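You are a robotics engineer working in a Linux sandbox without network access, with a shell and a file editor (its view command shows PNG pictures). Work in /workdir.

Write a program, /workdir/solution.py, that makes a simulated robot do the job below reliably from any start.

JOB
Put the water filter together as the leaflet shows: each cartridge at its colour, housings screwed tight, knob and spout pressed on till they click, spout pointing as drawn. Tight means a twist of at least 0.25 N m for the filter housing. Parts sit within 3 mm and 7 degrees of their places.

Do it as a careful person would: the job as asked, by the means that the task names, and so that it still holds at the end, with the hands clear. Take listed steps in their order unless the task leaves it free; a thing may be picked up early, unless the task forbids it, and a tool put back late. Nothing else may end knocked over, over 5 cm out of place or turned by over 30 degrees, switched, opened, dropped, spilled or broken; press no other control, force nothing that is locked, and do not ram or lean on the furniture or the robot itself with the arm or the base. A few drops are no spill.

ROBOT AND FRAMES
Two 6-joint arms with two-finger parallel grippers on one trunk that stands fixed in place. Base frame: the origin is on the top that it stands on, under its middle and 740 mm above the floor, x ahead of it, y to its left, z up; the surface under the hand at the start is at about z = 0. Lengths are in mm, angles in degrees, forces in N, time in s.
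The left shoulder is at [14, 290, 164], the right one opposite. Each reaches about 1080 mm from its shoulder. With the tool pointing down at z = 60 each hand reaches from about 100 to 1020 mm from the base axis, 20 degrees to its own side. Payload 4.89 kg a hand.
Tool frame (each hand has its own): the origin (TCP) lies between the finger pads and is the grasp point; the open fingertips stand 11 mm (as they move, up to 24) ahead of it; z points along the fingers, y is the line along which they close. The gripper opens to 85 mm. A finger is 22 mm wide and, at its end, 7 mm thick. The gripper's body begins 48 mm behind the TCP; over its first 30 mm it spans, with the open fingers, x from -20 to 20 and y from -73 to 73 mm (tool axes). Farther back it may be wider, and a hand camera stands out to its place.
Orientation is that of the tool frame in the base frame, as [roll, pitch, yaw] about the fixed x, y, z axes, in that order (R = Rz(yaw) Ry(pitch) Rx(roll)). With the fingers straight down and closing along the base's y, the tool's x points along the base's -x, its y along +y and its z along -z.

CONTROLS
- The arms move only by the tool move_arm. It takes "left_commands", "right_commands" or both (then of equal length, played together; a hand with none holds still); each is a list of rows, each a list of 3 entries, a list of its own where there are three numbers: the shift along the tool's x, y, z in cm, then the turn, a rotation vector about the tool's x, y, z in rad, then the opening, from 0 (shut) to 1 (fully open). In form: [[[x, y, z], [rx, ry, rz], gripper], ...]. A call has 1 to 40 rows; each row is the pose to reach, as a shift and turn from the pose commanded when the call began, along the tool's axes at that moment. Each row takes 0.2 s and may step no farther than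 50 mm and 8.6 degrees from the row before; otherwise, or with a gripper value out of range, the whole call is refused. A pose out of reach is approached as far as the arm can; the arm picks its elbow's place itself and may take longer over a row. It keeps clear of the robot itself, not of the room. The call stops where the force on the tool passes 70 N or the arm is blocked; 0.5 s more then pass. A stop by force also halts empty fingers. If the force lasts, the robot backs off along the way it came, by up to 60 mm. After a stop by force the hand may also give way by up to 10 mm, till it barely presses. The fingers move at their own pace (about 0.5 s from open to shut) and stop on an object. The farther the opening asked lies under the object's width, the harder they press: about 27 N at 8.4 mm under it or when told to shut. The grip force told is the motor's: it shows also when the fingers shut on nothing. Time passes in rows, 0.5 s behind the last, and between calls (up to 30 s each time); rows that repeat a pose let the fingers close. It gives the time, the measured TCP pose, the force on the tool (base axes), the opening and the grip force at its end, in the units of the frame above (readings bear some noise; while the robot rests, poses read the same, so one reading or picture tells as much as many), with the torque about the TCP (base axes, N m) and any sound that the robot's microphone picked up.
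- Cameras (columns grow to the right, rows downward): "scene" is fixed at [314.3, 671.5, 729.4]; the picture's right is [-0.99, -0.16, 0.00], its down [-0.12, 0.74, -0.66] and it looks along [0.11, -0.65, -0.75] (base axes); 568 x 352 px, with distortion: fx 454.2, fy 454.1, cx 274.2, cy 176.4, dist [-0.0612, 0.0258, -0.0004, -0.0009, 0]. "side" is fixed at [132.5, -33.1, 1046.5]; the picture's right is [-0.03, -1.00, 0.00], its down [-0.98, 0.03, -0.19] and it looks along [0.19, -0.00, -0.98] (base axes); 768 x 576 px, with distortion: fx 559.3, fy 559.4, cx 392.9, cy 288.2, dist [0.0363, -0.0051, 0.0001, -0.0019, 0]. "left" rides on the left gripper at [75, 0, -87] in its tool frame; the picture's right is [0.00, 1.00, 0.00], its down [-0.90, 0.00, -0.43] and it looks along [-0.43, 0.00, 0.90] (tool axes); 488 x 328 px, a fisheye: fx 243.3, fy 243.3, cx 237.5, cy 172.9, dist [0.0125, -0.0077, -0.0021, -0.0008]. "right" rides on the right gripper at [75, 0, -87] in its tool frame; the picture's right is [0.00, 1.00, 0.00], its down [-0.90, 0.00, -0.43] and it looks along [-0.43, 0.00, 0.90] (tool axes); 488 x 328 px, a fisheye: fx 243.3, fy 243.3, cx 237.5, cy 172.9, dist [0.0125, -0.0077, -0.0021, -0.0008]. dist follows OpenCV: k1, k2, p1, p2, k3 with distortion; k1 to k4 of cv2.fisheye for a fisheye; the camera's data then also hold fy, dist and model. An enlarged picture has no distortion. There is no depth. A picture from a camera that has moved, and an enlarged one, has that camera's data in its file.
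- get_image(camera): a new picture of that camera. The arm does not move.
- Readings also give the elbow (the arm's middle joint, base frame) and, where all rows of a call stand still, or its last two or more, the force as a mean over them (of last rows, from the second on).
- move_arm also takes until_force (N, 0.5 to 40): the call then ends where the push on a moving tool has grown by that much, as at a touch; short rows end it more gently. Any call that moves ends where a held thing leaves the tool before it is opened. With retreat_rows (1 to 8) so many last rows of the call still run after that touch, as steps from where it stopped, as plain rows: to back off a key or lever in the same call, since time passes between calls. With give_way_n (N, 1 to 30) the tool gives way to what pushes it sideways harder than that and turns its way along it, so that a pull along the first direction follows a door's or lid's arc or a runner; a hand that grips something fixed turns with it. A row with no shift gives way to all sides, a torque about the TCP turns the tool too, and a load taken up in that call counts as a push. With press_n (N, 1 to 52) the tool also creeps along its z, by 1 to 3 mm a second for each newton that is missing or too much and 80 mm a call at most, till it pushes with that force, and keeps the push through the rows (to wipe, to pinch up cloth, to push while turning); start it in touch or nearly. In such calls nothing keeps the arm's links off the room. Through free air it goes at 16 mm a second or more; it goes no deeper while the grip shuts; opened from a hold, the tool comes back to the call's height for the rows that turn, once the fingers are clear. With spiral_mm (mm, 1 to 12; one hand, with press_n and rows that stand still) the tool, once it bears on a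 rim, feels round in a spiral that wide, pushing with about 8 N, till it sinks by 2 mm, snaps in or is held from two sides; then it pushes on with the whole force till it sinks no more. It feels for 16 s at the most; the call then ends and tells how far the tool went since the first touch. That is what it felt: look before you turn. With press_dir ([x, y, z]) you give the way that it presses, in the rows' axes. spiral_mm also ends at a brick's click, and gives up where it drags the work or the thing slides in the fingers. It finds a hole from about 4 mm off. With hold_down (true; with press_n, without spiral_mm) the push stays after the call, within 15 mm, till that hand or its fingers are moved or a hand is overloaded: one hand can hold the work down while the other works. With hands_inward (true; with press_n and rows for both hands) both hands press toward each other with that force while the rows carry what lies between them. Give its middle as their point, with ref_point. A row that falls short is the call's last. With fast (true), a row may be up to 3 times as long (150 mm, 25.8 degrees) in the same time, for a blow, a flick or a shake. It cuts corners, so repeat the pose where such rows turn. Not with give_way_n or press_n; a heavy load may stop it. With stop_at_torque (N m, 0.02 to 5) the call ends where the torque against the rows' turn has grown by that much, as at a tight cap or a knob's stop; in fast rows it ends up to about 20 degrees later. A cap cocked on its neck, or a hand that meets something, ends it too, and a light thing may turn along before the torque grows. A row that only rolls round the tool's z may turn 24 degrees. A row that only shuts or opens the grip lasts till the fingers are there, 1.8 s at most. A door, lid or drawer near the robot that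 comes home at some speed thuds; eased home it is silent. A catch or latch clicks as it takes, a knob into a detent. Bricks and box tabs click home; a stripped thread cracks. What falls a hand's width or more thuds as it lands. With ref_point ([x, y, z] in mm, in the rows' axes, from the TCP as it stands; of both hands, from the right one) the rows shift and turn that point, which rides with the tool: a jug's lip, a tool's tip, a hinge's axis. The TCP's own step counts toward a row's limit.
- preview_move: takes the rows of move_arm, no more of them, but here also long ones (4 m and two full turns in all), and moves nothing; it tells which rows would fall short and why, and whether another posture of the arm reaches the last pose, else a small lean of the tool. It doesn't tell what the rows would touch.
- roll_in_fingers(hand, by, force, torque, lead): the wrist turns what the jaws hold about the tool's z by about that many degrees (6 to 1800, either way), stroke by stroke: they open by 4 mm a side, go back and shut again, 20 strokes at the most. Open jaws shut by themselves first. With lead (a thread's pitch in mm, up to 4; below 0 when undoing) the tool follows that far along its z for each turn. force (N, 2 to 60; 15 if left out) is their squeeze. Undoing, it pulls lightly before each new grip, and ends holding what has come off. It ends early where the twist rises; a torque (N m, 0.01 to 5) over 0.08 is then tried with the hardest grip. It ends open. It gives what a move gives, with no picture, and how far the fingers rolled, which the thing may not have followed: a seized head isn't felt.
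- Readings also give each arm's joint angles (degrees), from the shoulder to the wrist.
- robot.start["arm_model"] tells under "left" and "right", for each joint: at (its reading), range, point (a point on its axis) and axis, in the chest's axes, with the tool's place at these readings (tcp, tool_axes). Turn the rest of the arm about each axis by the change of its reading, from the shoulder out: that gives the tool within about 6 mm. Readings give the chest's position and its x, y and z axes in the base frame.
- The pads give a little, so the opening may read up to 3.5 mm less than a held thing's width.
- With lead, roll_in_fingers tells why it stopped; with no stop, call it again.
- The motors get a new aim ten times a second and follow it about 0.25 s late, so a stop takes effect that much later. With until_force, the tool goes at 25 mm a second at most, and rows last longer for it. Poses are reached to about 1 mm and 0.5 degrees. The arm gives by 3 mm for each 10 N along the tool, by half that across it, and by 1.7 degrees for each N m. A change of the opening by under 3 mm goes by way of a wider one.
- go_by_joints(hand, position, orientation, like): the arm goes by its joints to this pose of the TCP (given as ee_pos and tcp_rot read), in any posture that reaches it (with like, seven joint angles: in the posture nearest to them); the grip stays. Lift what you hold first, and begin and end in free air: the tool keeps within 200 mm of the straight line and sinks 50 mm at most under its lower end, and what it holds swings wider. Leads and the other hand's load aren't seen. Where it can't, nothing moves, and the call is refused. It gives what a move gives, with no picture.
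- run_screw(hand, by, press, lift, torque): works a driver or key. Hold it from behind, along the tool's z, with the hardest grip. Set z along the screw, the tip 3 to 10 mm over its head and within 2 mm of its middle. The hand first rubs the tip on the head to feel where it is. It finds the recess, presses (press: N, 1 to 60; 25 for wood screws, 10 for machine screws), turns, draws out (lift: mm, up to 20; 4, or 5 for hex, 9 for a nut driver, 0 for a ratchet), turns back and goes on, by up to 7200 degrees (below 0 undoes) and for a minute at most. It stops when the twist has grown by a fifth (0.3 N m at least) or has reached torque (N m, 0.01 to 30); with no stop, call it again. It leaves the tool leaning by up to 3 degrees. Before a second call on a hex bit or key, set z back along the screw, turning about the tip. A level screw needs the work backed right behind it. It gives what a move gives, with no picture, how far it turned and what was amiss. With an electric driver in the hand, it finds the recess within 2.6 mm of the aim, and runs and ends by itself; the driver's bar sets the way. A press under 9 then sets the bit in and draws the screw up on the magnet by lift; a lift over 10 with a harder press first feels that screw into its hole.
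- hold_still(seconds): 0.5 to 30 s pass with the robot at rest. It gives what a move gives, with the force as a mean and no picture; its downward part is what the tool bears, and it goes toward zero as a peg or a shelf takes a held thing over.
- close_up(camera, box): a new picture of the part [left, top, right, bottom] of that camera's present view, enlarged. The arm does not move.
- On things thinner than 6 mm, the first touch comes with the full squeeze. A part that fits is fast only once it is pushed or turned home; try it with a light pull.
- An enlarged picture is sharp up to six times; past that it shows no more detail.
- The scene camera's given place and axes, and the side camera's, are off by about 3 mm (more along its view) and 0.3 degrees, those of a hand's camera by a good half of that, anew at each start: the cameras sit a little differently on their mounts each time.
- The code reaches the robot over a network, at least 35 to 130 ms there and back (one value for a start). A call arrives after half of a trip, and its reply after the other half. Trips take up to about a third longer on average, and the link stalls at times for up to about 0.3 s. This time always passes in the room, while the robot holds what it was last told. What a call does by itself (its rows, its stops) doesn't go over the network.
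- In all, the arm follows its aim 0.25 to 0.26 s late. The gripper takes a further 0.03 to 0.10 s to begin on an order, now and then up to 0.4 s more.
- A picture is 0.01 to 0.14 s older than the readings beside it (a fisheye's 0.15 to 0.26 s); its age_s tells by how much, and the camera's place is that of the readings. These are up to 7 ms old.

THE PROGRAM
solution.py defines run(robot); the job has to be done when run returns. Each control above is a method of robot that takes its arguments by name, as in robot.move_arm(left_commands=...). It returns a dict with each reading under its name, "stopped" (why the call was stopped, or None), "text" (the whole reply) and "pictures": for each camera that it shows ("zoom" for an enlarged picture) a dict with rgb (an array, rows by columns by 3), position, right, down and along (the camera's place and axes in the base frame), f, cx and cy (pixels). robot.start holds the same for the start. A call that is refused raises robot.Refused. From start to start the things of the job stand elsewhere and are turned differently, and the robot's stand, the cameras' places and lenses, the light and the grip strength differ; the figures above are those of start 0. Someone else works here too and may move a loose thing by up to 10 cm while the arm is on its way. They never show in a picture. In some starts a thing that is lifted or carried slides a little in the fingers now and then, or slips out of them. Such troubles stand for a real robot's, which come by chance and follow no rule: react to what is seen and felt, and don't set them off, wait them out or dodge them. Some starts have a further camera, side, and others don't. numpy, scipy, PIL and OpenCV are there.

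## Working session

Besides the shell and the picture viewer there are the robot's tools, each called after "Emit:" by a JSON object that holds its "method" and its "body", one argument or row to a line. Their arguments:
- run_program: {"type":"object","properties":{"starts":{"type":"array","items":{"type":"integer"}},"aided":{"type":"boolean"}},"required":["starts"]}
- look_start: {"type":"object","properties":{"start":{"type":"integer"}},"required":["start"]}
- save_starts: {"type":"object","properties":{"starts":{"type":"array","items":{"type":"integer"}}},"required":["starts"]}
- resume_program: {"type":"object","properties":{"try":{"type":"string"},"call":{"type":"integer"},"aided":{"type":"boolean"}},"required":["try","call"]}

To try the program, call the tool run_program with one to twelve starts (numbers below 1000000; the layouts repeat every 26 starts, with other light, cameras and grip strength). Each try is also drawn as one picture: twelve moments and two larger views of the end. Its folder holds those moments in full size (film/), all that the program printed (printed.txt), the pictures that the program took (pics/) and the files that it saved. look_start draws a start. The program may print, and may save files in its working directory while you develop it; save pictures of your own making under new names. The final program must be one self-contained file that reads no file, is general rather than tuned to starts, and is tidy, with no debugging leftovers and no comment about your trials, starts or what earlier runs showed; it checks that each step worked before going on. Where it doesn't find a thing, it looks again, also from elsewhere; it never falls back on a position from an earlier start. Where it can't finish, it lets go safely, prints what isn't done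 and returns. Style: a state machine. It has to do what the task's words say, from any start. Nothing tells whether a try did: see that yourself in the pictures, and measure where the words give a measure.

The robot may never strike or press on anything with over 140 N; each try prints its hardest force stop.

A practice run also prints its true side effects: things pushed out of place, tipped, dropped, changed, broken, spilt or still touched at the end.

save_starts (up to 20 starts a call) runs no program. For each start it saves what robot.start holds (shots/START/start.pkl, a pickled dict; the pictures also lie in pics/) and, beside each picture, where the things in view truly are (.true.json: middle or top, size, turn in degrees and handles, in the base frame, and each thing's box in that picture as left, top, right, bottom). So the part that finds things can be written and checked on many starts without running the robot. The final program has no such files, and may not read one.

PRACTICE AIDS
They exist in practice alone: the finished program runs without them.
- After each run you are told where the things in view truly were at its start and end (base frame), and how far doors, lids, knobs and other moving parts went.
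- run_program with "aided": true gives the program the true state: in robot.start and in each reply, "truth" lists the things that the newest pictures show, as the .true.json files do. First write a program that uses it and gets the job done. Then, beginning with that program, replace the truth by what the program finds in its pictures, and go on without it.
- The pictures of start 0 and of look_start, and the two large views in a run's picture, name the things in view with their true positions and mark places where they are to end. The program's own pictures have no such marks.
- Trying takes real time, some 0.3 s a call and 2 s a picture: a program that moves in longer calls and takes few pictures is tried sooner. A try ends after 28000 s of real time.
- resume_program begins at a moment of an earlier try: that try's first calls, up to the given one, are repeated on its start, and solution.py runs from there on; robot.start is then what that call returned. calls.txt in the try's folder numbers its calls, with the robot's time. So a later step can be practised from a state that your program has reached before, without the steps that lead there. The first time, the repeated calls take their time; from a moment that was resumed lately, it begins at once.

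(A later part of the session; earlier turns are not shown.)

```bash
cd /workdir && cat src/f_arm.py src/g_plan.py
```

```text
# ---------------------------------------------------------------------------------------------
# Moving the arms
# ---------------------------------------------------------------------------------------------

ROW_TIME, ROW_SHIFT, ROW_TURN, MOST_ROWS = 0.2, 44, 8, 40
PARKS = [vec(pan, -20, 60, 40, 90, 0) for pan in (45, 0, -45)]
TRAVEL_ROOM = vec(18, 28, 12, 20)   # to the things, the arm itself, the mast and the other arm
WORK_ROOM = vec(2, 18, 0, 10)
COMPLIANCE = vec(0.15, 0.15, 0.3)   # mm for each N


class Setback(Exception):
    """A step did not go as it should."""


class Rig:
    """The robot, its latest readings, what it has heard, and the scene around it."""

    def __init__(self, robot):
        self.robot, self.reply = robot, robot.start
        self.sounds = []
        self.scene = Scene()
        self.arms = [Arm(self, side) for side in ("left", "right")]

    def call(self, control, **arguments):
        reply = getattr(self.robot, control)(**arguments)
        if "left_ee_pos" in reply:
            self.reply = reply
        for heard in re.findall(r"^heard: (.*)", reply["text"], re.MULTILINE):
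            self.sounds += re.findall(r"snap|click|pop", heard)
        return reply


class Arm:
    def __init__(self, rig, side):
        self.rig, self.side = rig, side
        self.kinematics = Kinematics(side, rig.reply["arm_model"][side]["point"][0])
        self.opening = FULL_GAP
        self.load = None    # the held thing, with its pose in the tool frame
        self.mount, self.cast, self.is_calibrated = CAMERA, None, False
        picture = rig.reply["pictures"].get(side) or rig.call("get_image", camera=side)["pictures"][side]
        self.camera_offset = tool_of(picture).p - self.pose.p

    def reading(self, name):
        return np.array(self.rig.reply[f"{self.side}_{name}"], float)

    @property
    def other(self):
        return next(arm for arm in self.rig.arms if arm is not self)

    @property
    def pose(self):
        return Pose(self.reading("ee_pos"), Rotation.from_euler("xyz", self.reading("tcp_rot"), True).as_matrix())

    @property
    def joints(self):
        return self.kinematics.joints(self.pose)

    @property
    def gap(self):
        return float(self.reading("finger_gap"))

    @property
    def held(self):
        """The load where it is in the room, as a list of one thing or none."""
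        return [Thing(self.load.kind, self.pose @ self.load.pose)] if self.load else []

    def look(self, box=None):
        """A picture from the hand camera, or an enlarged part of it."""
        if box:
            picture = self.rig.call("close_up", camera=self.side, box=box)["pictures"]["zoom"]
        else:
            picture = self.rig.call("get_image", camera=self.side)["pictures"][self.side]
        spheres = [np.c_[centres[0], radii] for arm in self.rig.arms
                   for centres, radii in arm.spheres(arm.joints).values()]
        view = View(picture, tool_of(picture).shifted(-self.camera_offset), self.mount, np.concatenate(spheres), self.cast)
        self.cast = view.cast
        return view

    def spheres(self, qs, gap=None, load=None):
        hand = hand_spheres(self.gap if gap is None else gap)
        if load:
            hand = np.r_[hand, np.c_[load.skin, np.zeros(len(load.skin))]]
        return self.kinematics.spheres(qs, hand)

    def room(self, qs, gap=None, load=None, ignore=(), other=None):
        """For rows of joint angles: the distances that TRAVEL_ROOM lists."""
        links = self.spheres(qs, gap, load)
        centres, radii = (np.concatenate(items, axis=axis) for items, axis in zip(zip(*links.values()), (1, 0)))
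        moving = slice(len(links["shoulder"][1]), None)
        distances = [thing.distance(centres[:, moving]) for thing in self.rig.scene.things if thing not in ignore]
        to_things = (np.min([centres[:, moving, 2] + WORK_ROOM[0], *distances], axis=0) - radii[moving]).min(axis=1)
        to_itself = np.min([sphere_gap(links[a], links[b]) for a in ("hand", "wrist")
                            for b in ("shoulder", "upper arm")], axis=0)
        to_mast = np.min([(solid.distance(centres) - radii).min(axis=1) for solid in MAST], axis=0)
        others = self.other.spheres(self.other.joints if other is None else other).values()
        to_other = np.min([sphere_gap((centres, radii), group) for group in others], axis=0)
        return np.stack([to_things, to_itself, to_mast, to_other], axis=1)

    def rows(self, poses):
        here = self.pose.inverse()
        steps = [here @ pose for pose in poses]
        return {f"{self.side}_commands": [[(step.p / 10).tolist(), turn_vector(step.R).tolist(),
                                           self.opening / FULL_GAP] for step in steps]}

    def play(self, poses, **options):
        """Run one call of rows through the poses."""
        reply = self.rig.call("move_arm", **self.rows(poses), **options)
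        if self.load and (self.gap < self.load.kind.width - 5 or "left the tool" in reply["text"]):
            name, self.load = self.load.kind.name, None
            self.rig.scene.upset = True
            raise Setback(f"the {name} slipped out of the fingers")
        if reply["stopped"] and not options:
            raise Setback(f"the {self.side} arm was stopped: {reply['stopped']}")
        return reply

    def glide(self, goal, speed=150, rest=0, **options):
        """Move in a straight line, then stand still for some rows."""
        here = self.pose
        shift, twist = goal.p - here.p, turn_vector(here.R.T @ goal.R)
        count = np.ceil(max(norm(shift) / (speed * ROW_TIME), np.degrees(norm(twist)) / ROW_TURN, 1))
        shares = np.linspace(0, 1, min(int(count), MOST_ROWS - rest) + 1)[1:]
        poses = [Pose(here.p + t * shift, here.R @ Rotation.from_rotvec(t * twist).as_matrix()) for t in shares]
        return self.play(poses + rest * [goal], **options)

    def settle(self, goal, within=0.4):
        """Correct the small error that a move leaves."""
        for _ in range(4):
            if norm(self.pose.p - goal.p) < within and turn_angle(self.pose.R.T @ goal.R) < within:
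                break
            self.glide(goal, speed=80)

    def set_fingers(self, opening):
        self.opening = float(np.clip(opening, 0, FULL_GAP))
        return self.play([self.pose])

    def feel_to(self, goal, speed, force):
        """Move slowly in a straight line; tell whether the tool met something on the way."""
        return bool(self.glide(goal, speed, until_force=force)["stopped"])

    def press(self, force, **options):
        """Push straight down."""
        self.play(8 * [self.pose], press_n=force, press_dir=(-self.pose.R[2]).tolist(), **options)

    def relax(self):
        """Give way until the tool no longer pushes on anything."""
        for _ in range(4):
            force = self.reading("ft_force")
            if norm(force) < 2.5:
                break
            self.glide(self.pose.shifted(force * COMPLIANCE))

    def line(self, a, b):
        """Rows of joint angles that lead from a to b in steps that the arm accepts."""
        qs = np.linspace(a, b, 31)
        tcp, axes = self.kinematics.chain(qs)[3:]
        twists = Rotation.from_matrix(axes[:-1].transpose(0, 2, 1) @ axes[1:]).magnitude()
        effort = np.max([norm(np.diff(tcp, axis=0)) / ROW_SHIFT, np.degrees(twists) / ROW_TURN,
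                         np.abs(np.diff(qs, axis=0)).max(axis=1) / (1.5 * ROW_TURN)], axis=0)
        spent = np.r_[0, np.cumsum(effort + 1e-6)]
        shares = np.interp(np.linspace(0, spent[-1], int(np.ceil(spent[-1])) + 1), spent, np.linspace(0, 1, 31))
        return a + shares[1:, None] * (b - a)

    def is_clear(self, qs, gap):
        """Whether a path keeps its distance; it may be as close as its ends are, near these."""
        qs = np.r_[qs[:1], np.stack([(qs[:-1] + qs[1:]) / 2, qs[1:]], axis=1).reshape(-1, 6)]
        room = self.room(qs, gap, self.load)
        way = np.r_[0, np.cumsum(norm(np.diff(self.kinematics.chain(qs)[3], axis=0)))][:, None]
        near_ends = np.minimum(room[0] + 0.06 * way, room[-1] + 0.06 * (way[-1] - way)) - 1.5
        return np.all(room >= np.minimum(TRAVEL_ROOM, near_ends))

    def routes(self, target):
        """Clear paths to these joint angles, the shortest first."""
        kinematics, start = self.kinematics, self.joints
        gap = max(self.gap, self.opening)

        def above(q):
            raised = [kinematics.reach(kinematics.poses(q)[0].raised(height)) for height in (50, 120, 220)]
            return [[]] + [[q] for q in raised if q is not None]

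        def through(stops):
            stops = [start, *stops, target]
            return np.concatenate([[start]] + [self.line(a, b) for a, b in zip(stops, stops[1:])])

        rises, drops = above(start), above(target)
        detours = [np.r_[pan, lift, elbow, lift + elbow, 90, (start[5] + target[5]) / 2]
                   for pan in (start[0], (start[0] + target[0]) / 2, target[0], 10)
                   for lift, elbow in ((-20, 100), (10, 65), (-20, 60))]
        for middles in ([[]], [[q] for q in detours]):
            paths = [through(rise + middle + drop) for rise, middle, drop in product(rises, middles, drops)]
            yield from (path for path in sorted(paths, key=len) if self.is_clear(path, gap))

    def accepts(self, poses):
        """Whether the robot itself finds these poses within its reach."""
        picked = np.unique(np.linspace(0, len(poses) - 1, MOST_ROWS).round().astype(int))
        try:
            reply = self.rig.call("preview_move", **self.rows([poses[i] for i in picked]))
        except self.rig.robot.Refused:
            return False
        return "fall short" not in reply["text"]

    def travel(self, goal, then=()):
        """Go round all that is in the way to a pose, if the poses in `then` can be reached from it."""
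        target = self.kinematics.reach(goal)
        if target is None:
            return False
        for path in islice(self.routes(target), 3):
            poses = self.kinematics.poses(path[1:])
            if self.accepts(poses + list(then)):
                self.follow(poses)
                return True
        return False

    def follow(self, poses):
        while poses:
            here = self.pose
            count = len(list(takewhile(lambda pose: turn_angle(here.R.T @ pose.R) < 165, poses[:MOST_ROWS - 2])))
            leg, poses = poses[:count], poses[count:]
            halfway = Pose((here.p + leg[0].p) / 2,
                           here.R @ Rotation.from_rotvec(turn_vector(here.R.T @ leg[0].R) / 2).as_matrix())
            self.play([halfway] + leg + leg[-1:])
            if norm(self.pose.p - leg[-1].p) > 15:
                raise Setback(f"the {self.side} arm fell short of its path")

    def is_parked(self):
        return any(np.abs(self.joints - park).max() < 5 for park in PARKS)

    def park(self):
        if not self.is_parked() and not any(self.travel(pose) for pose in self.kinematics.poses(PARKS)):
            raise Setback(f"the {self.side} arm finds no way to its resting place")


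# ---------------------------------------------------------------------------------------------
# Choosing a grasp
# ---------------------------------------------------------------------------------------------

HOVER = 60          # the tool looks from this far above its work
FINGER_PLAY = 18    # by this much the fingers open wider than a part
SQUEEZE = 9


@dataclass
class Grasp:
    arm: Arm
    part: Thing
    hold: Pose      # the tool in the part's frame
    cost: float

    @property
    def tool(self):
        return self.part.pose @ self.hold


def slant(tool):
    return 180 - tool.tilt


def holds(kind, lean):
    """The ways to hold a part with the tool leaning by this much, each from the deepest to the shallowest."""
    for yaw in range(0, 360, 180 if kind is SPOUT else 15):
        for sign in {1, -1} if lean else {1}:
            tool = tool_pose(kind.pinch, yaw, sign * lean)
            yield [tool @ Pose((0, 0, share * kind.depth - fingertip(kind.width))) for share in (1, 0.75, 0.5, 0.33)]


def effort(arm, tool, kind, part=None):
    """How awkward it is to work at a tool pose and above it; infinite where it can't be done."""
    qs = [arm.kinematics.reach(tool.raised(height)) for height in (0, HOVER / 3, HOVER)]
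    if any(q is None for q in qs):
        return np.inf
    spare = np.concatenate([arm.room(qs, kind.width + play, ignore=[part], other=PARKS[0]) - WORK_ROOM
                            for play in (0, FINGER_PLAY)])
    if spare.min() < 0:
        return np.inf
    cramped = np.maximum(14 - spare.min(axis=1), 0).mean()
    return slant(tool) + 2 * cramped + 0.1 * max(abs(qs[0][5]) - 120, 0)


def placings(arm, kind, hold, seat):
    """The part's poses on its seat that this hold allows, each with its cost, the best first."""
    lift = max(kind.depth - kind.pinch[2], 0) + 3
    found = []
    for yaw in range(0, 360, 360 if kind is SPOUT else 15):
        pose = seat @ upright((0, 0, 0), yaw)
        tool = (pose @ hold).raised(lift)
        view_across = tool.R[:, 0] @ seat.R[:, 1]
        found.append((effort(arm, tool, kind) + 8 * (1 - abs(view_across)) + 4 * view_across, pose))
    return sorted((item for item in found if item[0] < np.inf), key=lambda item: item[0])


def grasps(rig, parts, seat, leans):
    """Grasps on these parts from which they can be put on the seat, the best first."""
    for lean in leans:
        found = []
        for arm, part in product(rig.arms, parts):
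            kind, placing_costs = part.kind, {}
            for depths in holds(kind, lean):
                tool = part.pose @ depths[0]
                if slant(tool) > 62 or abs(tool.R[2, 1]) > 0.2 or arm.kinematics.reach(tool) is None:
                    continue
                costs = (effort(arm, part.pose @ hold, kind, part) + 10 * i for i, hold in enumerate(depths))
                cost, hold = next(((cost, hold) for cost, hold in zip(costs, depths) if cost < np.inf), (np.inf, None))
                if hold is None:
                    continue
                alike = np.sign(hold.R[0, 0].round(2) if kind is SPOUT else 0), np.sign(hold.R[2, 0].round(2))
                if alike not in placing_costs:
                    placing_costs[alike] = min((cost for cost, _ in placings(arm, kind, hold, seat)), default=np.inf)
                turning = np.abs(arm.kinematics.joints(tool) - arm.joints).max()
                cost += placing_costs[alike] + 0.03 * turning + 6 * (not arm.other.is_parked())
                cost += 0.01 * norm(tool.p - seat.p) + 0.03 * norm(tool.p - arm.kinematics.base)
                if kind is SPOUT and hold.R[0, 0] > 0:
                    cost += 25  # the gooseneck would hide the plug from the camera
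                if cost < np.inf:
                    found.append(Grasp(arm, part, hold, cost))
        yield from sorted(found, key=lambda grasp: grasp.cost)[:8]
```

```bash
cd /workdir && cat src/h_job.py; cat dev/debug.py
```

```text
# ---------------------------------------------------------------------------------------------
# The job
# ---------------------------------------------------------------------------------------------

# From where the table is searched: which hand, its place, its yaw and its lean.
OUTLOOKS = [(0, (385, 240, 430), 0, -15), (1, (385, -140, 430), 0, -15),
            (0, (250, 150, 400), 0, -20), (1, (270, -200, 400), 0, -20),
            (0, (430, 260, 350), 0, 0), (1, (430, -160, 350), 0, 0),
            (0, (350, 80, 400), -90, -10), (1, (350, -20, 400), 90, -10)]
# From where a camera's mount is measured, over the base; the last place faces the labels.
MOUNT_VIEWS = [((-40, 0, 175), 0), ((40, 0, 175), 180), ((0, -100, 190), 90)]
MOUNT_ZOOM = [158, 40, 318, 200]
PITCH, TIGHT = 3, 0.4
MOST_SETBACKS = 8


class State(Enum):
    SURVEY = auto()
    CALIBRATE = auto()
    CHOOSE = auto()
    AIM = auto()
    GRASP = auto()
    CARRY = auto()
    ALIGN = auto()
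    INSERT = auto()
    SCREW = auto()
    CLICK = auto()
    RELEASE = auto()
    CHECK = auto()
    RECOVER = auto()
    FINISH = auto()
    END = auto()


@dataclass(eq=False)
class Step:
    kind: Kind
    spot: tuple
    setbacks: int = 0
    first_sound: int = 0        # the sounds from this one on belong to the step
    is_tight: bool = False


class Job:
    """The state machine. Each state is a method that returns the next state or raises a Setback."""

    def __init__(self, robot):
        self.rig = Rig(robot)
        self.scene = self.rig.scene
        self.steps = self.leaflet_steps(CARTRIDGES)
        self.arm, self.grip = self.rig.arms[0], None

    @staticmethod
    def leaflet_steps(cartridges):
        return ([Step(SEAL, neck) for neck in NECKS] + [Step(*pair) for pair in zip(cartridges, NECKS)]
                + [Step(HOUSING, neck) for neck in NECKS] + [Step(KNOB, STEM), Step(SPOUT, SOCKET)])

    def run(self):
        state = State.SURVEY
        while state is not State.END:
            try:
                state = getattr(self, state.name.lower())()
            except (Setback, self.rig.robot.Refused) as trouble:
                print(f"{state.name.lower()}: {trouble}")
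                if state is State.FINISH:
                    break
                self.step.setbacks += 1
                state = State.RECOVER if self.step.setbacks <= MOST_SETBACKS else State.FINISH
        for step in self.steps:
            print(f"Not done: the {step.kind.name} at {step.spot} on the base.")
        if not self.steps:
            print("The water filter is assembled.")

    @property
    def step(self):
        return self.steps[0]

    @property
    def seat(self):
        return self.scene.base.pose @ Pose((*self.step.spot, self.step.kind.seat))

    @property
    def foot(self):
        """The height of the held part's foot."""
        return self.arm.held[0].pose.p[2]

    @property
    def passing_height(self):
        """At which the part's foot is safely above all that stands on its seat."""
        return 16 + max(solid.hull[:, 2].max() for solid in self.scene.base.kind.solids
                        if norm(solid.pose.p[:2] - self.step.spot) < 5)

    @property
    def has_clicked(self):
        sounds = self.rig.sounds[self.step.first_sound:]
        return bool(sounds) and sounds[-1] != "pop"

    def over_seat(self, height):
        """The tool pose that has the held part upright over its seat, with its foot at this height."""
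        held = self.arm.held[0].pose
        axes = self.seat.R if self.step.kind is SPOUT else turn_onto(held.axis, UP) @ held.R
        return Pose((*self.seat.p[:2], height), axes) @ self.arm.load.pose.inverse()

    def is_on_seat(self, part):
        return part.kind is self.step.kind and norm((part.pose.p - self.seat.p)[:2]) < 4 and part.pose.tilt < 7

    def is_home(self, part):
        error = part.pose.p - self.seat.p
        if part.kind is SPOUT and abs(wrap(heading(part.pose.R[:, 0]) - heading(self.seat.R[:, 0]))) > 6:
            return False
        is_fast = {HOUSING: self.step.is_tight, KNOB: self.has_clicked, SPOUT: self.has_clicked}.get(part.kind, True)
        return self.is_on_seat(part) and error[2] < 4 and is_fast

    def find_on_seat(self, views):
        """Whether the pictures show the step's part on its seat, at any height; if so, the scene learns of it."""
        kind = self.step.kind
        self.scene.loose = [part for part in self.scene.loose if not self.is_on_seat(part)]
        spread = (1, 1, 3, 1, 1, 4 if kind is SPOUT else 0)
        fits = [fit([view], Thing(kind, self.seat.raised(rise)), spread, 4, self.scene.things)
                for view in views for rise in np.arange(0, kind.entry - kind.seat + 3, 5)]
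        best = max(fits, key=lambda found: found.support - 0.004 * found.pose.p[2])
        part = Thing(kind, best.pose)
        if best.support < 0.25 or not self.is_on_seat(part):
            return False
        self.scene.loose.append(part)
        return True

    # -- the states --

    def survey(self):
        """Look over the table, from more and more places, until all that is needed has been seen."""
        scene, views = self.scene, []
        needed = [step.kind for step in self.steps[bool(self.arm.load):]]
        for index, (hand, point, yaw, lean) in enumerate(OUTLOOKS):
            arm = self.rig.arms[hand]
            arm.other.park()
            if arm.load or not arm.travel(tool_pose(point, yaw, lean)):
                continue
            views.append(arm.look())
            if index == 0 or not scene.find_base(views):
                continue
            scene.find_leaflet(views)
            scene.find_supports(views)
            scene.follow(views)
            if arm.is_calibrated and not self.arm.load:
                self.find_on_seat(views)
            if scene.complete(views, needed) and scene.leaflet:
                break
        if not scene.leaflet:
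            raise Setback("the base and its leaflet are not to be seen")
        if not all(arm.is_calibrated for arm in self.rig.arms):
            return State.CALIBRATE
        return State.CARRY if self.arm.load else State.CHOOSE

    def calibrate(self):
        """Measure how each camera sits on its hand, with the base as the gauge, and read the labels."""
        scene = self.scene
        for arm in sorted(self.rig.arms, key=Arm.is_parked):
            if arm.is_calibrated:
                continue
            arm.other.park()
            views = []
            for point, yaw in MOUNT_VIEWS:
                tool = scene.base.pose @ tool_pose(point, yaw)
                if any(arm.travel(tool.raised(height)) for height in (0, 50)):
                    views += [arm.look(MOUNT_ZOOM), arm.look()]
            if len(views) < 4 or not scene.find_base(views[-1:]):
                raise Setback(f"the {arm.side} camera gets no good view of the base")
            found = fit(views, scene.base, (3, 3, 0, 0, 0, 1), 8, scene.loose, mount_spread=(2, 2, 2, 0.2, 0.2, 0.2))
            if found.support < 0.45:
                raise Setback(f"the {arm.side} camera's pictures of the base don't agree")
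            scene.base.pose, arm.mount, views[-1].mount, arm.is_calibrated = found.pose, found.mount, found.mount, True
            self.steps = self.leaflet_steps(scene.read_labels(views[-1]))
            scene.follow(views[-1:])
        return State.CHOOSE

    def choose(self):
        """Pick a part for the step, an arm and a grasp, and go to above it."""
        kind = self.step.kind
        parts = self.scene.parts(kind)
        seated = [part for part in parts if self.is_on_seat(part)]
        if seated and self.is_home(seated[0]):
            self.scene.mount(seated[0], self.steps.pop(0).spot)
            if self.steps:
                self.step.first_sound = len(self.rig.sounds)
            return State.CHOOSE if self.steps else State.FINISH
        if not parts:
            raise Setback(f"no {kind.name} is to be seen")
        options = [(seated, (0,))] if seated else [
            ([part for part in parts if not part.is_lying], (0, 15, 30, 45)),
            ([part for part in parts if part.is_lying], (45, 60, 30))]
        for candidates, leans in options:
            for self.grip in grasps(self.rig, candidates, self.seat, leans):
                self.arm = self.grip.arm
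                self.arm.other.park()
                self.arm.opening = min(kind.width + FINGER_PLAY, FULL_GAP)
                if self.arm.travel(self.grip.tool.raised(HOVER), then=[self.grip.tool]):
                    return State.AIM
        raise Setback(f"no hand can reach the {kind.name}")

    def aim(self):
        """Look at the part from close by, and find its place exactly."""
        scene, part = self.scene, self.grip.part
        views, expected = [self.arm.look()], part.pose
        if part.kind is SEAL:
            scene.board = scene.find_stand(views, BOARD, scene.board) or scene.board
        if part.kind is SPOUT:
            scene.holder = scene.find_stand(views, HOLDER, scene.holder) or scene.holder
        scene.follow(views)
        if norm(part.pose.p - expected.p) > 15 or turn_angle(part.pose.R.T @ expected.R) > 10:
            self.step.setbacks += 0.25
            return State.CHOOSE
        turns = (2, 2, 8) if part.kind is SPOUT else (0, 0, 6 * part.is_lying)
        found = fit(views, part, (4, 4, 0, *turns), 8, scene.others(part))
        score = scene.score(views, Thing(part.kind, found.pose), scene.others(part))
        if found.support < 0.25 or (score or 1) < part.kind.least_score:
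            scene.loose.remove(part)
            scene.mirages.append(part)
            raise Setback(f"the {part.kind.name} is not where it was seen")
        part.pose = found.pose
        return State.GRASP

    def grasp(self):
        arm, part, tool = self.arm, self.grip.part, self.grip.tool
        arm.glide(tool.raised(HOVER * 0.8), speed=80)
        if arm.feel_to(tool.raised(2), speed=25, force=4):
            raise Setback(f"the fingers met something on their way to the {part.kind.name}")
        arm.settle(tool)
        arm.set_fingers(part.kind.width - SQUEEZE)
        self.scene.loose.remove(part)
        if abs(arm.gap - part.kind.width) > 4:
            self.scene.upset = True
            raise Setback(f"the fingers did not close on the {part.kind.name}")
        held = arm.pose.inverse() @ part.pose
        arm.load = Thing(part.kind, held.shifted(-held(part.kind.pinch)[1] * Y))
        if self.is_on_seat(part) and self.foot < part.kind.entry and part.kind in (HOUSING, KNOB, SPOUT):
            return State.SCREW if part.kind is HOUSING else State.CLICK
        arm.glide(arm.pose.raised(HOVER * 0.8), speed=60)
        return State.CARRY

    def carry(self):
        arm, hold = self.arm, self.arm.load.pose.inverse()
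        arm.other.park()
        for _, pose in placings(arm, self.step.kind, hold, self.seat)[:6]:
            tool = pose @ hold
            if arm.travel(tool.raised(self.passing_height - pose.p[2]), then=[tool]):
                return State.ALIGN
        raise Setback(f"there is no way to the seat of the {self.step.kind.name}")

    def align(self):
        """See the held part and the base in one picture, and bring the part over its seat."""
        arm = self.arm
        for _ in range(4):
            view = arm.look()
            found = fit([view], arm.load, (2, 0.5, 2, 0.5, 3, 0), 6, held=True)
            if found.support > 0.2:
                arm.load.pose = found.pose
            if not self.scene.find_base([view], arm.held):
                raise Setback("the base is not where it was")
            goal = self.over_seat(self.passing_height)
            off = norm((goal.p - arm.pose.p)[:2]) + turn_angle(goal.R.T @ arm.pose.R)
            if off > 25:
                self.step.setbacks += 0.25
                return State.CARRY
            if off < 3:
                break
            arm.glide(goal, speed=60)
        return State.INSERT

    def insert(self):
        arm, kind = self.arm, self.step.kind
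        arm.settle(self.over_seat(self.passing_height - 6), within=1)
        if kind is HOUSING and arm.feel_to(self.over_seat(kind.entry + 10), speed=25, force=3):
            raise Setback("the housing does not pass over the cartridge")
        arm.settle(self.over_seat(kind.entry + (19 if kind is SEAL else 8)), within=0.3)
        arm.feel_to(self.over_seat(kind.seat - 4), speed=10, force=3)
        if kind is HOUSING:
            is_coaxial = arm.load.pose.tilt > 178.5 and norm(arm.load.pose(kind.pinch)[:2]) < 1.5
            return State.SCREW if is_coaxial else State.RELEASE
        if self.foot > kind.entry - 6:
            arm.press(max(kind.push, 8), spiral_mm=4)
        if self.foot > kind.entry - 6:
            raise Setback(f"the {kind.name} does not find its seat")
        return State.CLICK if kind in (KNOB, SPOUT) else State.RELEASE

    def screw(self):
        arm = self.arm
        arm.press(HOUSING.push)
        arm.relax()
        arm.load = None
        reply = self.rig.call("roll_in_fingers", hand=arm.side, by=1500, force=20, torque=TIGHT, lead=PITCH)
        arm.opening = arm.gap
        self.step.is_tight = "torque asked for" in reply["text"]
        return State.RELEASE

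    def click(self):
        for share in (1, 1.3):
            if not self.has_clicked:
                self.arm.press(share * self.step.kind.push)
        return State.RELEASE

    def release(self):
        arm = self.arm
        arm.relax()
        arm.load = None
        arm.set_fingers(self.step.kind.width + FINGER_PLAY)
        arm.glide(arm.pose.raised(HOVER), speed=80, rest=1)
        return State.CHECK

    def check(self):
        views = [self.arm.look()]
        if not (self.scene.find_base(views) and self.find_on_seat(views)):
            raise Setback(f"the {self.step.kind.name} is not to be seen on its seat")
        if not self.is_home(self.scene.loose[-1]):
            self.step.setbacks += 1
        return State.CHOOSE if self.step.setbacks <= MOST_SETBACKS else State.FINISH

    def recover(self):
        """Draw the hand clear, with its load if it still has it, and look afresh."""
        arm = self.arm
        if not arm.load and arm.opening < arm.gap + 3 and arm.gap < self.step.kind.width + 5:
            arm.set_fingers(self.step.kind.width + FINGER_PLAY)
        if arm.pose.p[2] < 260:
            arm.glide(arm.pose.raised(HOVER), speed=60)
        if arm.load and self.step.setbacks % 3:
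            return State.CARRY
        return State.SURVEY

    def finish(self):
        """Put back what is still held, and take the hands clear."""
        arm = self.arm
        if arm.load:
            tool = self.grip.part.pose @ arm.load.pose.inverse()
            arm.travel(tool.raised(HOVER))
            arm.feel_to(arm.pose.raised(-HOVER - 10), speed=15, force=3)
            arm.load = None
            arm.set_fingers(arm.gap + FINGER_PLAY)
            arm.glide(arm.pose.raised(HOVER), speed=60)
        arm.park()
        arm.other.park()
        return State.END


def run(robot):
    Job(robot).run()


import pickle as _pickle, time as _time, traceback as _tb
np.set_printoptions(precision=1, suppress=True, linewidth=200)
_LOG = open('log.txt', 'w'); _VIEWS = []; _S = dict(t0=_time.time(), job=None, state='', n=0, truth=[])
def _log(*a): print(*a, file=_LOG, flush=True)
_STD = ('time_s', 'left_', 'right_', 'chest ', 'left joints', 'right joints')
_call = Rig.call
def _dcall(self, control, **kw):
    _S['n'] += 1
    try: r = _call(self, control, **kw)
    except self.robot.Refused as e:
        _log('   #%d REFUSED' % _S['n'], control, str(e)[:200]); raise
    if r.get('truth'): _S['truth'] = r['truth']
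    ex = ' | '.join(l for l in r['text'].split('\n') if not l.startswith(_STD)).replace("the force on the tool changed by as much as was asked; the commanded pose now lies on the row's line, as far along as the tool got", 'touch')
    opts = {k: v for k, v in kw.items() if not k.endswith('commands') and k != 'press_dir'}
    if control in ('move_arm', 'roll_in_fingers', 'hold_still'):
        k = kw.get('hand') or ('left' if 'left_commands' in kw else 'right')
        _log('   #%d %s%d' % (_S['n'], k[0], len(kw.get(k + '_commands', ''))), opts or '', r[k + '_ee_pos'], r[k + '_tcp_rot'], 'F', r[k + '_ft_force'], 'Mz', r[k + '_moment'][2], 'gap', r[k + '_finger_gap'], ex[:400])
    elif control == 'preview_move' and 'every row' not in r['text']: _log('   #%d preview' % _S['n'], ex[:300])
    return r
Rig.call = _dcall
_look = Arm.look
def _dlook(self, box=None):
    _S['truth'] = []
    v = _look(self, box); J = _S['job']; v.index = len(_VIEWS)
    ser = lambda t: (t.kind.name, t.pose.p.copy(), t.pose.R.copy())
    _VIEWS.append(dict(state=_S['state'], side=self.side, call=_S['n'], done=11 - len(J.steps), rgb=v.rgb.astype(np.uint8), truth=_S['truth'],
        view={k: (x.p, x.R) if isinstance(x, Pose) else x for k, x in v.__dict__.items() if k not in ('rgb', 'light', 'shades')},
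        things=[ser(t) for t in J.scene.things], load=self.load and ser(self.load), fits=[]))
    _log('   #%d look %d' % (_S['n'], v.index))
    return v
Arm.look = _dlook
_fit = fit
def fit(views, thing, spread, reach, others=(), held=False, **kw):
    f = _fit(views, thing, spread, reach, others, held, **kw); v = views[-1]
    P = v.tool @ f.pose if held else f.pose
    _VIEWS[v.index]['fits'].append((thing.kind.name, P.p, P.R, f.support, held))
    key = {'yellow': 'sediment', 'black': 'carbon', 'green': 'mineral'}.get(thing.kind.name.split()[0], thing.kind.name)
    mid = P((28.3, 0, 81) if thing.kind is SPOUT else (0, 8.5, 32) if key == 'base' else (0, 0, thing.kind.height / 2))
    tr = [t for t in _VIEWS[v.index]['truth'] if t['name'].replace('cartridge', '').strip().endswith(key)]
    t = min(tr, key=lambda t: norm(mid - t['centre']), default=None)
    if _S['state'] != 'survey' or f.support > .3:
        _log('     fit v%d %s%s sup %.2f at %s moved %s turned %.1f' % (v.index, thing.kind.name, ' HELD' * held, f.support, P.p, f.pose.p - thing.pose.p, turn_angle(f.pose.R @ thing.pose.R.T)),
         'err %s tilt %.1f/%s' % (mid - t['centre'], P.tilt, t['tilt']) if t else '', 'mount %s' % (CAMERA.inverse() @ f.mount).p if kw else '')
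    return f
def _wrap(name):
    inner = getattr(Job, name)
    def state(self):
        _S['state'] = name
        _log('%s %s t=%.0f real=%.0f #%d' % (name.upper(), '[%d %s sb%s]' % (11 - len(self.steps), self.step.kind.name, self.step.setbacks) if self.steps else '', self.rig.reply['time_s'], _time.time() - _S['t0'], _S['n']))
        try: out = inner(self)
        except Exception as e:
            _log('!!!', name, type(e).__name__, e); raise
        if name == 'survey': _log('     scene', '; '.join('%s%s %s' % (t.kind.name[:9], ' LYING' * int(t.is_lying), t.pose.p.round()) for t in self.scene.things[1:]))
        if name == 'choose' and out is State.AIM: _log('     grasp', self.arm.side, 'slant %.0f cost %.0f' % (slant(self.grip.tool), self.grip.cost), self.grip.tool.p)
        return out
    setattr(Job, name, state)
for _s in State:
    if _s is not State.END: _wrap(_s.name.lower())
def run(robot):
    J = _S['job'] = Job(robot)
    try:
        if '_setup' in globals(): _setup(J)
        J.run()
    except Exception: _log(_tb.format_exc()); print(_tb.format_exc()[-600:])
    finally:
        _pickle.dump(_VIEWS, open('views.pkl', 'wb')); print('t', J.rig.reply['time_s'], 'real', round(_time.time() - _S['t0']), 'calls', _S['n'])
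```

```bash
cd /workdir && ls runs | tail -5 && grep -n "" runs/014_start1/log.txt | sed -n 30,110p | cut -c1-220
```

```text
013_start44
013_start9
014_start1
014_start2
014_start3
30:     fit v1 spout holder sup 0.64 at [ 487.6 -312.     0. ] moved [0. 0. 0.] turned 0.0  
31:     fit v2 spout holder sup 0.75 at [ 487.2 -312.7    0. ] moved [-0.4 -0.7  0. ] turned 0.0  
32:   #17 l9  [109.3, 176.9, 622.2] [179.9, 0.5, 134.8] F [0.1, -0.5, 0.6] Mz 0.05 gap 85.3 
33:   #19 r9  [272.2, -199.9, 402.6] [-179.9, -20.2, 180.0] F [0.0, 0.0, 0.6] Mz -0.04 gap 85.1 
34:   #20 look 3
35:     fit v0 base sup 0.89 at [401.7  30.1   0. ] moved [-0. -0.  0.] turned 0.0  
36:     fit v1 base sup 0.81 at [405.6  29.3   0. ] moved [ 3.9 -0.8  0. ] turned 0.1 err [ 1.1 -0.7  0. ] tilt 0.0/0 
37:     fit v2 base sup 0.64 at [404.9  30.3   0. ] moved [3.2 0.2 0. ] turned 0.0 err [0.4 0.3 0. ] tilt 0.0/0 
38:     fit v3 base sup 0.58 at [406.5  29.8   0. ] moved [ 4.8 -0.3  0. ] turned 0.0  
39:     fit v0 seal board sup 0.95 at [247.1 114.4   0. ] moved [ 0. -0.  0.] turned 0.0  
40:     fit v1 seal board sup 0.88 at [251.1 111.7   0. ] moved [ 3.9 -2.7  0. ] turned 0.1  
41:     fit v2 seal board sup 0.93 at [248.6 113.6   0. ] moved [ 1.5 -0.7  0. ] turned 0.0 err [-1.4  0.6  0. ] tilt 0.0/0 
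42:     fit v3 seal board sup 0.89 at [251.3 111.5   0. ] moved [ 4.2 -2.8  0. ] turned 0.1  
43:     fit v0 spout holder sup 0.50 at [ 484.7 -311.4    0. ] moved [-2.5  1.4  0. ] turned 0.2  
44:     fit v1 spout holder sup 0.64 at [ 487.6 -312.1    0. ] moved [0.4 0.7 0. ] turned 0.0  
45:     fit v2 spout holder sup 0.75 at [ 487.1 -313.2    0. ] moved [-0.1 -0.5  0. ] turned 0.0  
46:     fit v3 spout holder sup 0.61 at [ 488.5 -312.2    0. ] moved [1.3 0.5 0. ] turned 0.3  
47:     scene base [402.  30.   0.]; leaflet [538.   4.   0.]; seal boar [247. 114.   0.]; spout hol [ 487. -313.    0.]; seal [275. 184.  18.]; seal [246. 113.  18.]; seal [221.  42.  18.]; yellow ca [455. 299.   0.]; g
48:CALIBRATE [0 seal sb0] t=37 real=49 #20
49:   #22 r14  [399.3, 69.9, 177.3] [179.5, 0.2, 90.1] F [-0.1, 0.5, 0.1] Mz 0.03 gap 85.1 
50:   #23 look 4
51:   #24 look 5
52:   #26 r23  [402.7, -3.6, 173.9] [179.7, 0.1, -105.6] F [-0.5, -0.1, 0.4] Mz -0.01 gap 85.1 
53:   #27 r4  [401.3, -9.5, 174.8] [-179.9, 0.1, -90.1] F [-0.2, -0.2, 0.0] Mz -0.03 gap 85.1 
54:   #28 look 6
55:   #29 look 7
56:   #31 r14  [301.1, 28.7, 190.6] [-179.8, 0.1, -179.7] F [0.7, -0.3, 0.2] Mz -0.02 gap 85.1 
57:   #32 look 8
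58:   #33 look 9
59:     fit v9 base sup 0.75 at [405.7  28.9   0. ] moved [ 4.  -1.2  0. ] turned 0.1 err [ 1.2 -1.1  0. ] tilt 0.0/0 
60:     fit v9 base sup 0.72 at [404.8  29.8   0. ] moved [-0.9  0.9  0. ] turned 0.0 err [ 0.3 -0.2  0. ] tilt 0.0/0 mount [ 0.5 -0.5  0.4]
61:   #35 r15  [111.8, -179.8, 621.7] [179.8, 0.2, -135.0] F [-0.3, -0.5, -0.5] Mz -0.02 gap 85.1 
62:   #37 l16  [404.1, 69.4, 176.5] [-179.8, 0.1, 90.2] F [0.7, 0.3, -0.3] Mz -0.01 gap 85.3 
63:   #38 look 10
64:   #39 look 11
65:   #41 l23  [404.6, -2.0, 173.7] [179.8, 0.2, -105.9] F [1.0, 1.1, -0.6] Mz -0.02 gap 85.3 
66:   #42 l4  [405.0, -9.9, 175.1] [-179.9, -0.3, -89.9] F [0.5, -0.4, 0.2] Mz 0.03 gap 85.3 
67:   #43 look 12
68:   #44 look 13
69:   #46 l14  [303.8, 29.8, 189.7] [-179.9, -0.3, -179.8] F [-0.2, 0.4, -0.6] Mz 0.03 gap 85.3 
70:   #47 look 14
71:   #48 look 15
72:     fit v15 base sup 0.74 at [403.9  31.2   0. ] moved [-1.   1.4  0. ] turned 0.2 err [-0.6  1.2  0. ] tilt 0.0/0 
73:     fit v15 base sup 0.79 at [405.1  30.3   0. ] moved [ 1.3 -0.8  0. ] turned 0.3 err [0.6 0.3 0. ] tilt 0.0/0 mount [-0.4  1.1  3. ]
74:CHOOSE [0 seal sb0] t=76 real=93 #48
75:   #50 l10  [277.5, 182.2, 94.2] [-180.0, 0.4, -120.1] F [-0.2, 0.6, -0.6] Mz -0.02 gap 74.4 
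76:     grasp left slant 0 cost 21 [275.3 183.8  34.3]
77:AIM [0 seal sb0] t=83 real=100 #50
78:   #51 look 16
79:     fit v16 seal board sup 0.45 at [248.1 110.7   0. ] moved [ 1.  -3.7  0. ] turned 0.1 err [-1.9 -2.3  0. ] tilt 0.0/0 
80:     fit v16 seal board sup 0.50 at [248.4 110.6   0. ] moved [ 1.5 -0.6  0. ] turned 0.5 err [-1.6 -2.4  0. ] tilt 0.0/0 
81:     fit v16 seal board sup 0.50 at [248.4 110.6   0. ] moved [ 1.5 -0.6  0. ] turned 0.5 err [-1.6 -2.4  0. ] tilt 0.0/0 
82:     fit v16 seal sup 0.86 at [275.6 184.   18. ] moved [0.2 0.2 0. ] turned 0.0 err [-0.4  1.   0. ] tilt 0.0/0 
83:GRASP [0 seal sb0] t=83 real=102 #51
84:   #52 l1  [275.2, 184.8, 82.2] [180.0, -0.1, -120.2] F [0.4, -0.6, -0.1] Mz 0.0 gap 74.4 
85:   #53 l10 {'until_force': 4} [276.5, 184.0, 36.6] [180.0, -0.1, -120.2] F [-0.1, 0.0, -1.3] Mz -0.03 gap 74.4 
86:   #54 l1  [275.4, 184.3, 34.5] [-180.0, -0.1, -119.6] F [-0.2, 0.0, 0.1] Mz 0.02 gap 74.4 
87:   #55 l1  [275.6, 184.2, 34.7] [179.9, 0.4, -120.2] F [0.6, -1.0, -0.4] Mz -0.02 gap 74.4 
88:   #56 l1  [275.5, 184.2, 34.6] [180.0, -0.1, -120.2] F [-0.8, 0.0, 0.3] Mz 0.01 gap 74.4 
89:   #57 l1  [275.5, 184.3, 34.6] [-180.0, -0.1, -119.7] F [0.1, -0.4, 0.3] Mz -0.02 gap 74.4 
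90:   #58 l1  [275.5, 184.3, 34.7] [-179.9, -0.1, -119.7] F [-0.2, -0.8, -0.7] Mz 0.0 gap 54.6 
91:   #59 l4  [274.0, 185.3, 81.3] [-179.8, -0.1, -119.7] F [-0.4, 0.3, 0.7] Mz -0.01 gap 54.6 
92:CARRY [0 seal sb0] t=94 real=110 #59
93:   #61 l12  [407.5, 151.8, 96.1] [-179.8, 0.0, -179.4] F [-0.7, -0.2, 0.9] Mz -0.01 gap 54.6 
94:ALIGN [0 seal sb0] t=97 real=114 #61
95:   #62 look 17
96:     fit v17 seal HELD sup 0.64 at [407.3 152.3  79.3] moved [-0.4  0.3  0.6] turned 0.5 err [ 1.3  0.3 -1.7] tilt 0.4/3 
97:     fit v17 base sup 0.66 at [405.3  30.5   0. ] moved [0.1 0.2 0. ] turned 0.2 err [0.8 0.5 0. ] tilt 0.0/0 
98:   #63 l1  [404.8, 149.6, 96.2] [-179.8, 0.0, -179.4] F [0.3, -0.2, 0.9] Mz -0.01 gap 54.6 
99:   #64 look 18
100:     fit v18 seal HELD sup 0.86 at [405.  150.3  78.6] moved [-0.   0.2  0.4] turned 0.9 err [ 1.   0.2 -2.4] tilt 1.3/3 
101:     fit v18 base sup 0.70 at [405.2  30.4   0. ] moved [-0.1 -0.1  0. ] turned 0.0 err [0.7 0.4 0. ] tilt 0.0/0 
102:INSERT [0 seal sb0] t=98 real=118 #64
103:   #65 l1  [404.0, 150.4, 91.4] [-178.7, 1.0, -179.7] F [-0.3, -0.1, 0.0] Mz 0.01 gap 54.6 
104:   #66 l1  [404.6, 148.8, 83.6] [-179.1, 1.1, -179.7] F [-0.7, -0.4, -1.3] Mz 0.0 gap 54.6 
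105:   #67 l1  [404.7, 151.4, 83.2] [-178.8, 0.5, -179.7] F [-0.1, 0.6, -0.5] Mz 0.0 gap 54.6 
106:   #68 l1  [403.8, 149.1, 84.4] [-179.1, 1.1, -179.7] F [0.2, -0.1, 0.0] Mz 0.0 gap 54.6 
107:   #69 l1  [404.4, 150.1, 83.5] [-179.1, 1.1, -179.7] F [-0.1, -0.2, -0.3] Mz 0.01 gap 54.6 
108:   #70 l20 {'until_force': 3} [404.3, 150.2, 60.3] [-178.7, 1.1, -179.7] F [1.7, -0.2, -0.7] Mz 0.03 gap 54.6 stopped in row 14 (left hand): touch
109:   #71 l8 {'press_n': 8, 'spiral_mm': 4} [404.4, 149.8, 51.3] [180.0, 0.1, -179.1] F [5.0, -0.4, 7.3] Mz 0.0 gap 54.6 the left tool went since the first touch: [-0.7, -0.7, -0.6]
110:RELEASE [0 seal sb0] t=124 real=150 #71
```

```bash
cd /workdir && cat dev/vw.py; cat dev/shape.py; cat dev/build.sh; ls dev
```

```text
from ds import *
load_src(globals()); G=globals()
KINDS={k.name:k for k in [BASE,LEAFLET,BOARD,HOLDER,SEAL,*CARTRIDGES,HOUSING,KNOB,SPOUT,SURROUNDINGS,UNSEEN]}
_c={}
def views(run):
    if run not in _c: _c[run]=pickle.load(open(glob.glob(f'/workdir/runs/{run}*/views.pkl' if '_' not in run else f'/workdir/runs/{run}/views.pkl')[0],'rb'))
    return _c[run]
def th(t): return Thing(KINDS[t[0]],Pose(t[1],t[2]))
def getview(e):
    v=View.__new__(View); v.__dict__.update({k:Pose(*x) if k in('tool','mount') else x for k,x in e['view'].items()})
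    v.rgb=e['rgb'].astype(np.float32); v.light=np.log(cv2.GaussianBlur(v.rgb,(0,0),0.6)+4); v.shades={}
    return v
def scene(e):
    S=Scene()
    for t in map(th,e['things']):
        if t.kind.width: S.loose.append(t)
        else: setattr(S,{BASE:'base',LEAFLET:'leaflet',BOARD:'board',HOLDER:'holder'}.get(t.kind,'bounds'),t)
    for st in Job.leaflet_steps(CARTRIDGES)[:e['done']]:
        p=Thing(st.kind,Pose()); S.loose.append(p); S.mount(p,st.spot)
    return S
if __name__=='__main__':
    ims=[];lab=[]
    for a in sys.argv[3:]:
        run,i=a.split(':'); e=views(run)[int(i)]; v=getview(e); best={}
        for f in e['fits']:
            if f[3]>=best.get(f[0],(0,0,0,-1))[3]: best[f[0]]=f
        ims.append(draw(G,v,[th(f) for f in best.values()] if not i.startswith('+') else [])); lab.append(f"{a} {e['state']}")
    mont(ims,'/tmp/m.png',int(sys.argv[1]),int(sys.argv[2]),lab)
from vw import *
from scipy.optimize import least_squares
def mk(name,p):
    if name=='housing': return Kind('h',[post(0,12,p[0],'blue'),post(12,87,25),post(p[1],117,p[2],'blue',taper=(p[3],p[4]))])
    if name=='seal': return Kind('s',[post(p[0],p[1],p[2],'red',taper=(p[3],p[3]))])
    if name=='knob': return Kind('k',[post(0,24,p[0],'black',taper=(p[1],p[2]))])
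    return Kind('c',[post(p[3],90,p[0],{'sediment':'yellow','carbon':'black','mineral':'green'}[name],taper=(p[1],p[2]))])
P0=dict(housing=[27,87,27,5,3],seal=[0,4,28,.5],knob=[13,1.5,1.5],sediment=[18,1,1,0],carbon=[18,1,1,0],mineral=[18,1,1,0])
for name in sys.argv[2:]:
    obs=[]
    for run in sys.argv[1].split(','):
        seen=set()
        for e in views(run):
            if e['state'] not in('aim','check') or (e['state'],e['done']) in seen: continue
            seen.add((e['state'],e['done'])); v=getview(e)
            for t in e['truth']:
                if name in t['name'] and 'board' not in t['name'] and t['tilt']<1 and norm(np.array(t['centre'])-v.tool.p)<(150 if name!='knob' else 330):
                    H=dict(housing=117,seal=4,knob=24).get(name,90); z=t['centre'][2]-H/2
                    z=min([0,18,31.3,47,44.6,34.6],key=lambda a:abs(a-z))
                    if name=='seal' and e['done']>2: continue
                    S=scene(e); c=vec(*t['centre'][:2],z)
                    if any(norm(S.base.pose((*st.spot,0))[:2]-c[:2])<10 and st.kind.name.split()[-1] in t['name'] for st in Job.leaflet_steps(CARTRIDGES)[:e['done']]): continue
                    obs.append([v,Pose(c),[x for x in S.things if norm(x.pose.p[:2]-c[:2])>15 or x is S.base]])
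    p=np.array(P0[name],float)
    for it in range(3):
        K=mk(name,p); sup=[]
        for o in obs: f=fit([o[0]],Thing(K,o[1]),(1,1,0,0,0,0),3,o[2]); o[1]=f.pose; sup.append(f.support)
        def marks(K,o):
            v=o[0]; return [(px,n,*v.edges(px,n,c,3)) for c,_,px,n in visible_outline(v,K,v.pose.inverse()@o[1],o[2],3)]
        M=[]
        for o in obs:
            m=marks(K,o)
            M.append((np.concatenate([px+d[:,None]*n for px,n,d,c in m]),np.concatenate([c for px,n,d,c in m])) if m else None)
        def res(x):
            K=mk(name,x[:len(p)]); out=[]
            for i,(o,m) in enumerate(zip(obs,M)):
                if m is None: continue
                P=o[1].shifted(np.r_[x[len(p)+2*i:len(p)+2*i+2],0]); v=o[0]; pl=v.pose.inverse()@P
                O=[v.outline(so,pl,1) for so in K.solids if so.colour]; px=np.concatenate([v.pixels(pl(a)) for a,_ in O]); n=np.concatenate([b for _,b in O])
                j=norm(m[0][:,None]-px[None]).argmin(1); out.append(((m[0]-px[j])*n[j]).sum(1)*m[1])
            return np.r_[np.concatenate(out),(x[:len(p)]-P0[name])*.3,x[len(p):]*.5]
        r=least_squares(res,np.r_[p,np.zeros(2*len(obs))],loss='soft_l1',f_scale=.5,diff_step=None,x_scale=1,max_nfev=5,jac=lambda x:np.stack([(res(x+.15*e)-res(x))/.15 for e in np.eye(len(x))],1)); p=r.x[:len(p)]
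    print(name,len(obs),p,'rms',np.sqrt(np.mean(r.fun**2)).round(2),np.array(sup),flush=True)
#!/bin/bash
# usage: dev/build.sh [extra files]
cd /workdir; cat src/*.py "$@" > solution.py; python3 -m py_compile solution.py && wc -l solution.py
ba.py
build.sh
cal1.py
debug.py
ds.py
exp_survey.py
geo.py
kin0.py
lay.py
lay2.py
lays.py
leaf.py
lib0.py
lib1.py
mont.py
plan_test.py
shape.py
t.py
t1.py
vw.py
```

```bash
cd /workdir && cat > solution.py <<'EOF'
import numpy as np
def run(robot):
    f=open('log.txt','w')
    def mv(tag,rows,**k):
        r=robot.move_arm(right_commands=[[list(np.array(s)/10),list(np.radians(t)),1] for s,t in rows],**k)
        print(tag,r['right_ee_pos'],r['right_tcp_rot'],r['right_joint angles'],r['time_s'],file=f,flush=True)
    Z=(0,0,0)
    mv('down',[((0,0,30*i),Z) for i in range(1,7)])
    for i in range(2): mv('hold',[(Z,Z)])
    for s in (1,-1):
        for i in range(7): mv('x%+d'%s,[((-.4*s,0,0),Z)])
    for s in (1,-1):
        for i in range(7): mv('y%+d'%s,[((0,.4*s,0),Z)])
    for s in (1,-1):
        for i in range(6): mv('yaw%+d'%s,[(Z,(0,0,.15*s))])
    for i in range(3):
        mv('dn10',[((0,0,5),Z),((0,0,10),Z)]); mv('hold',[(Z,Z)]*3)
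        mv('up10',[((0,0,-5),Z),((0,0,-10),Z)]+[((0,0,-10),Z)]*2); mv('hold',[(Z,Z)]*3)
EOF
```

```text
(no output)
```

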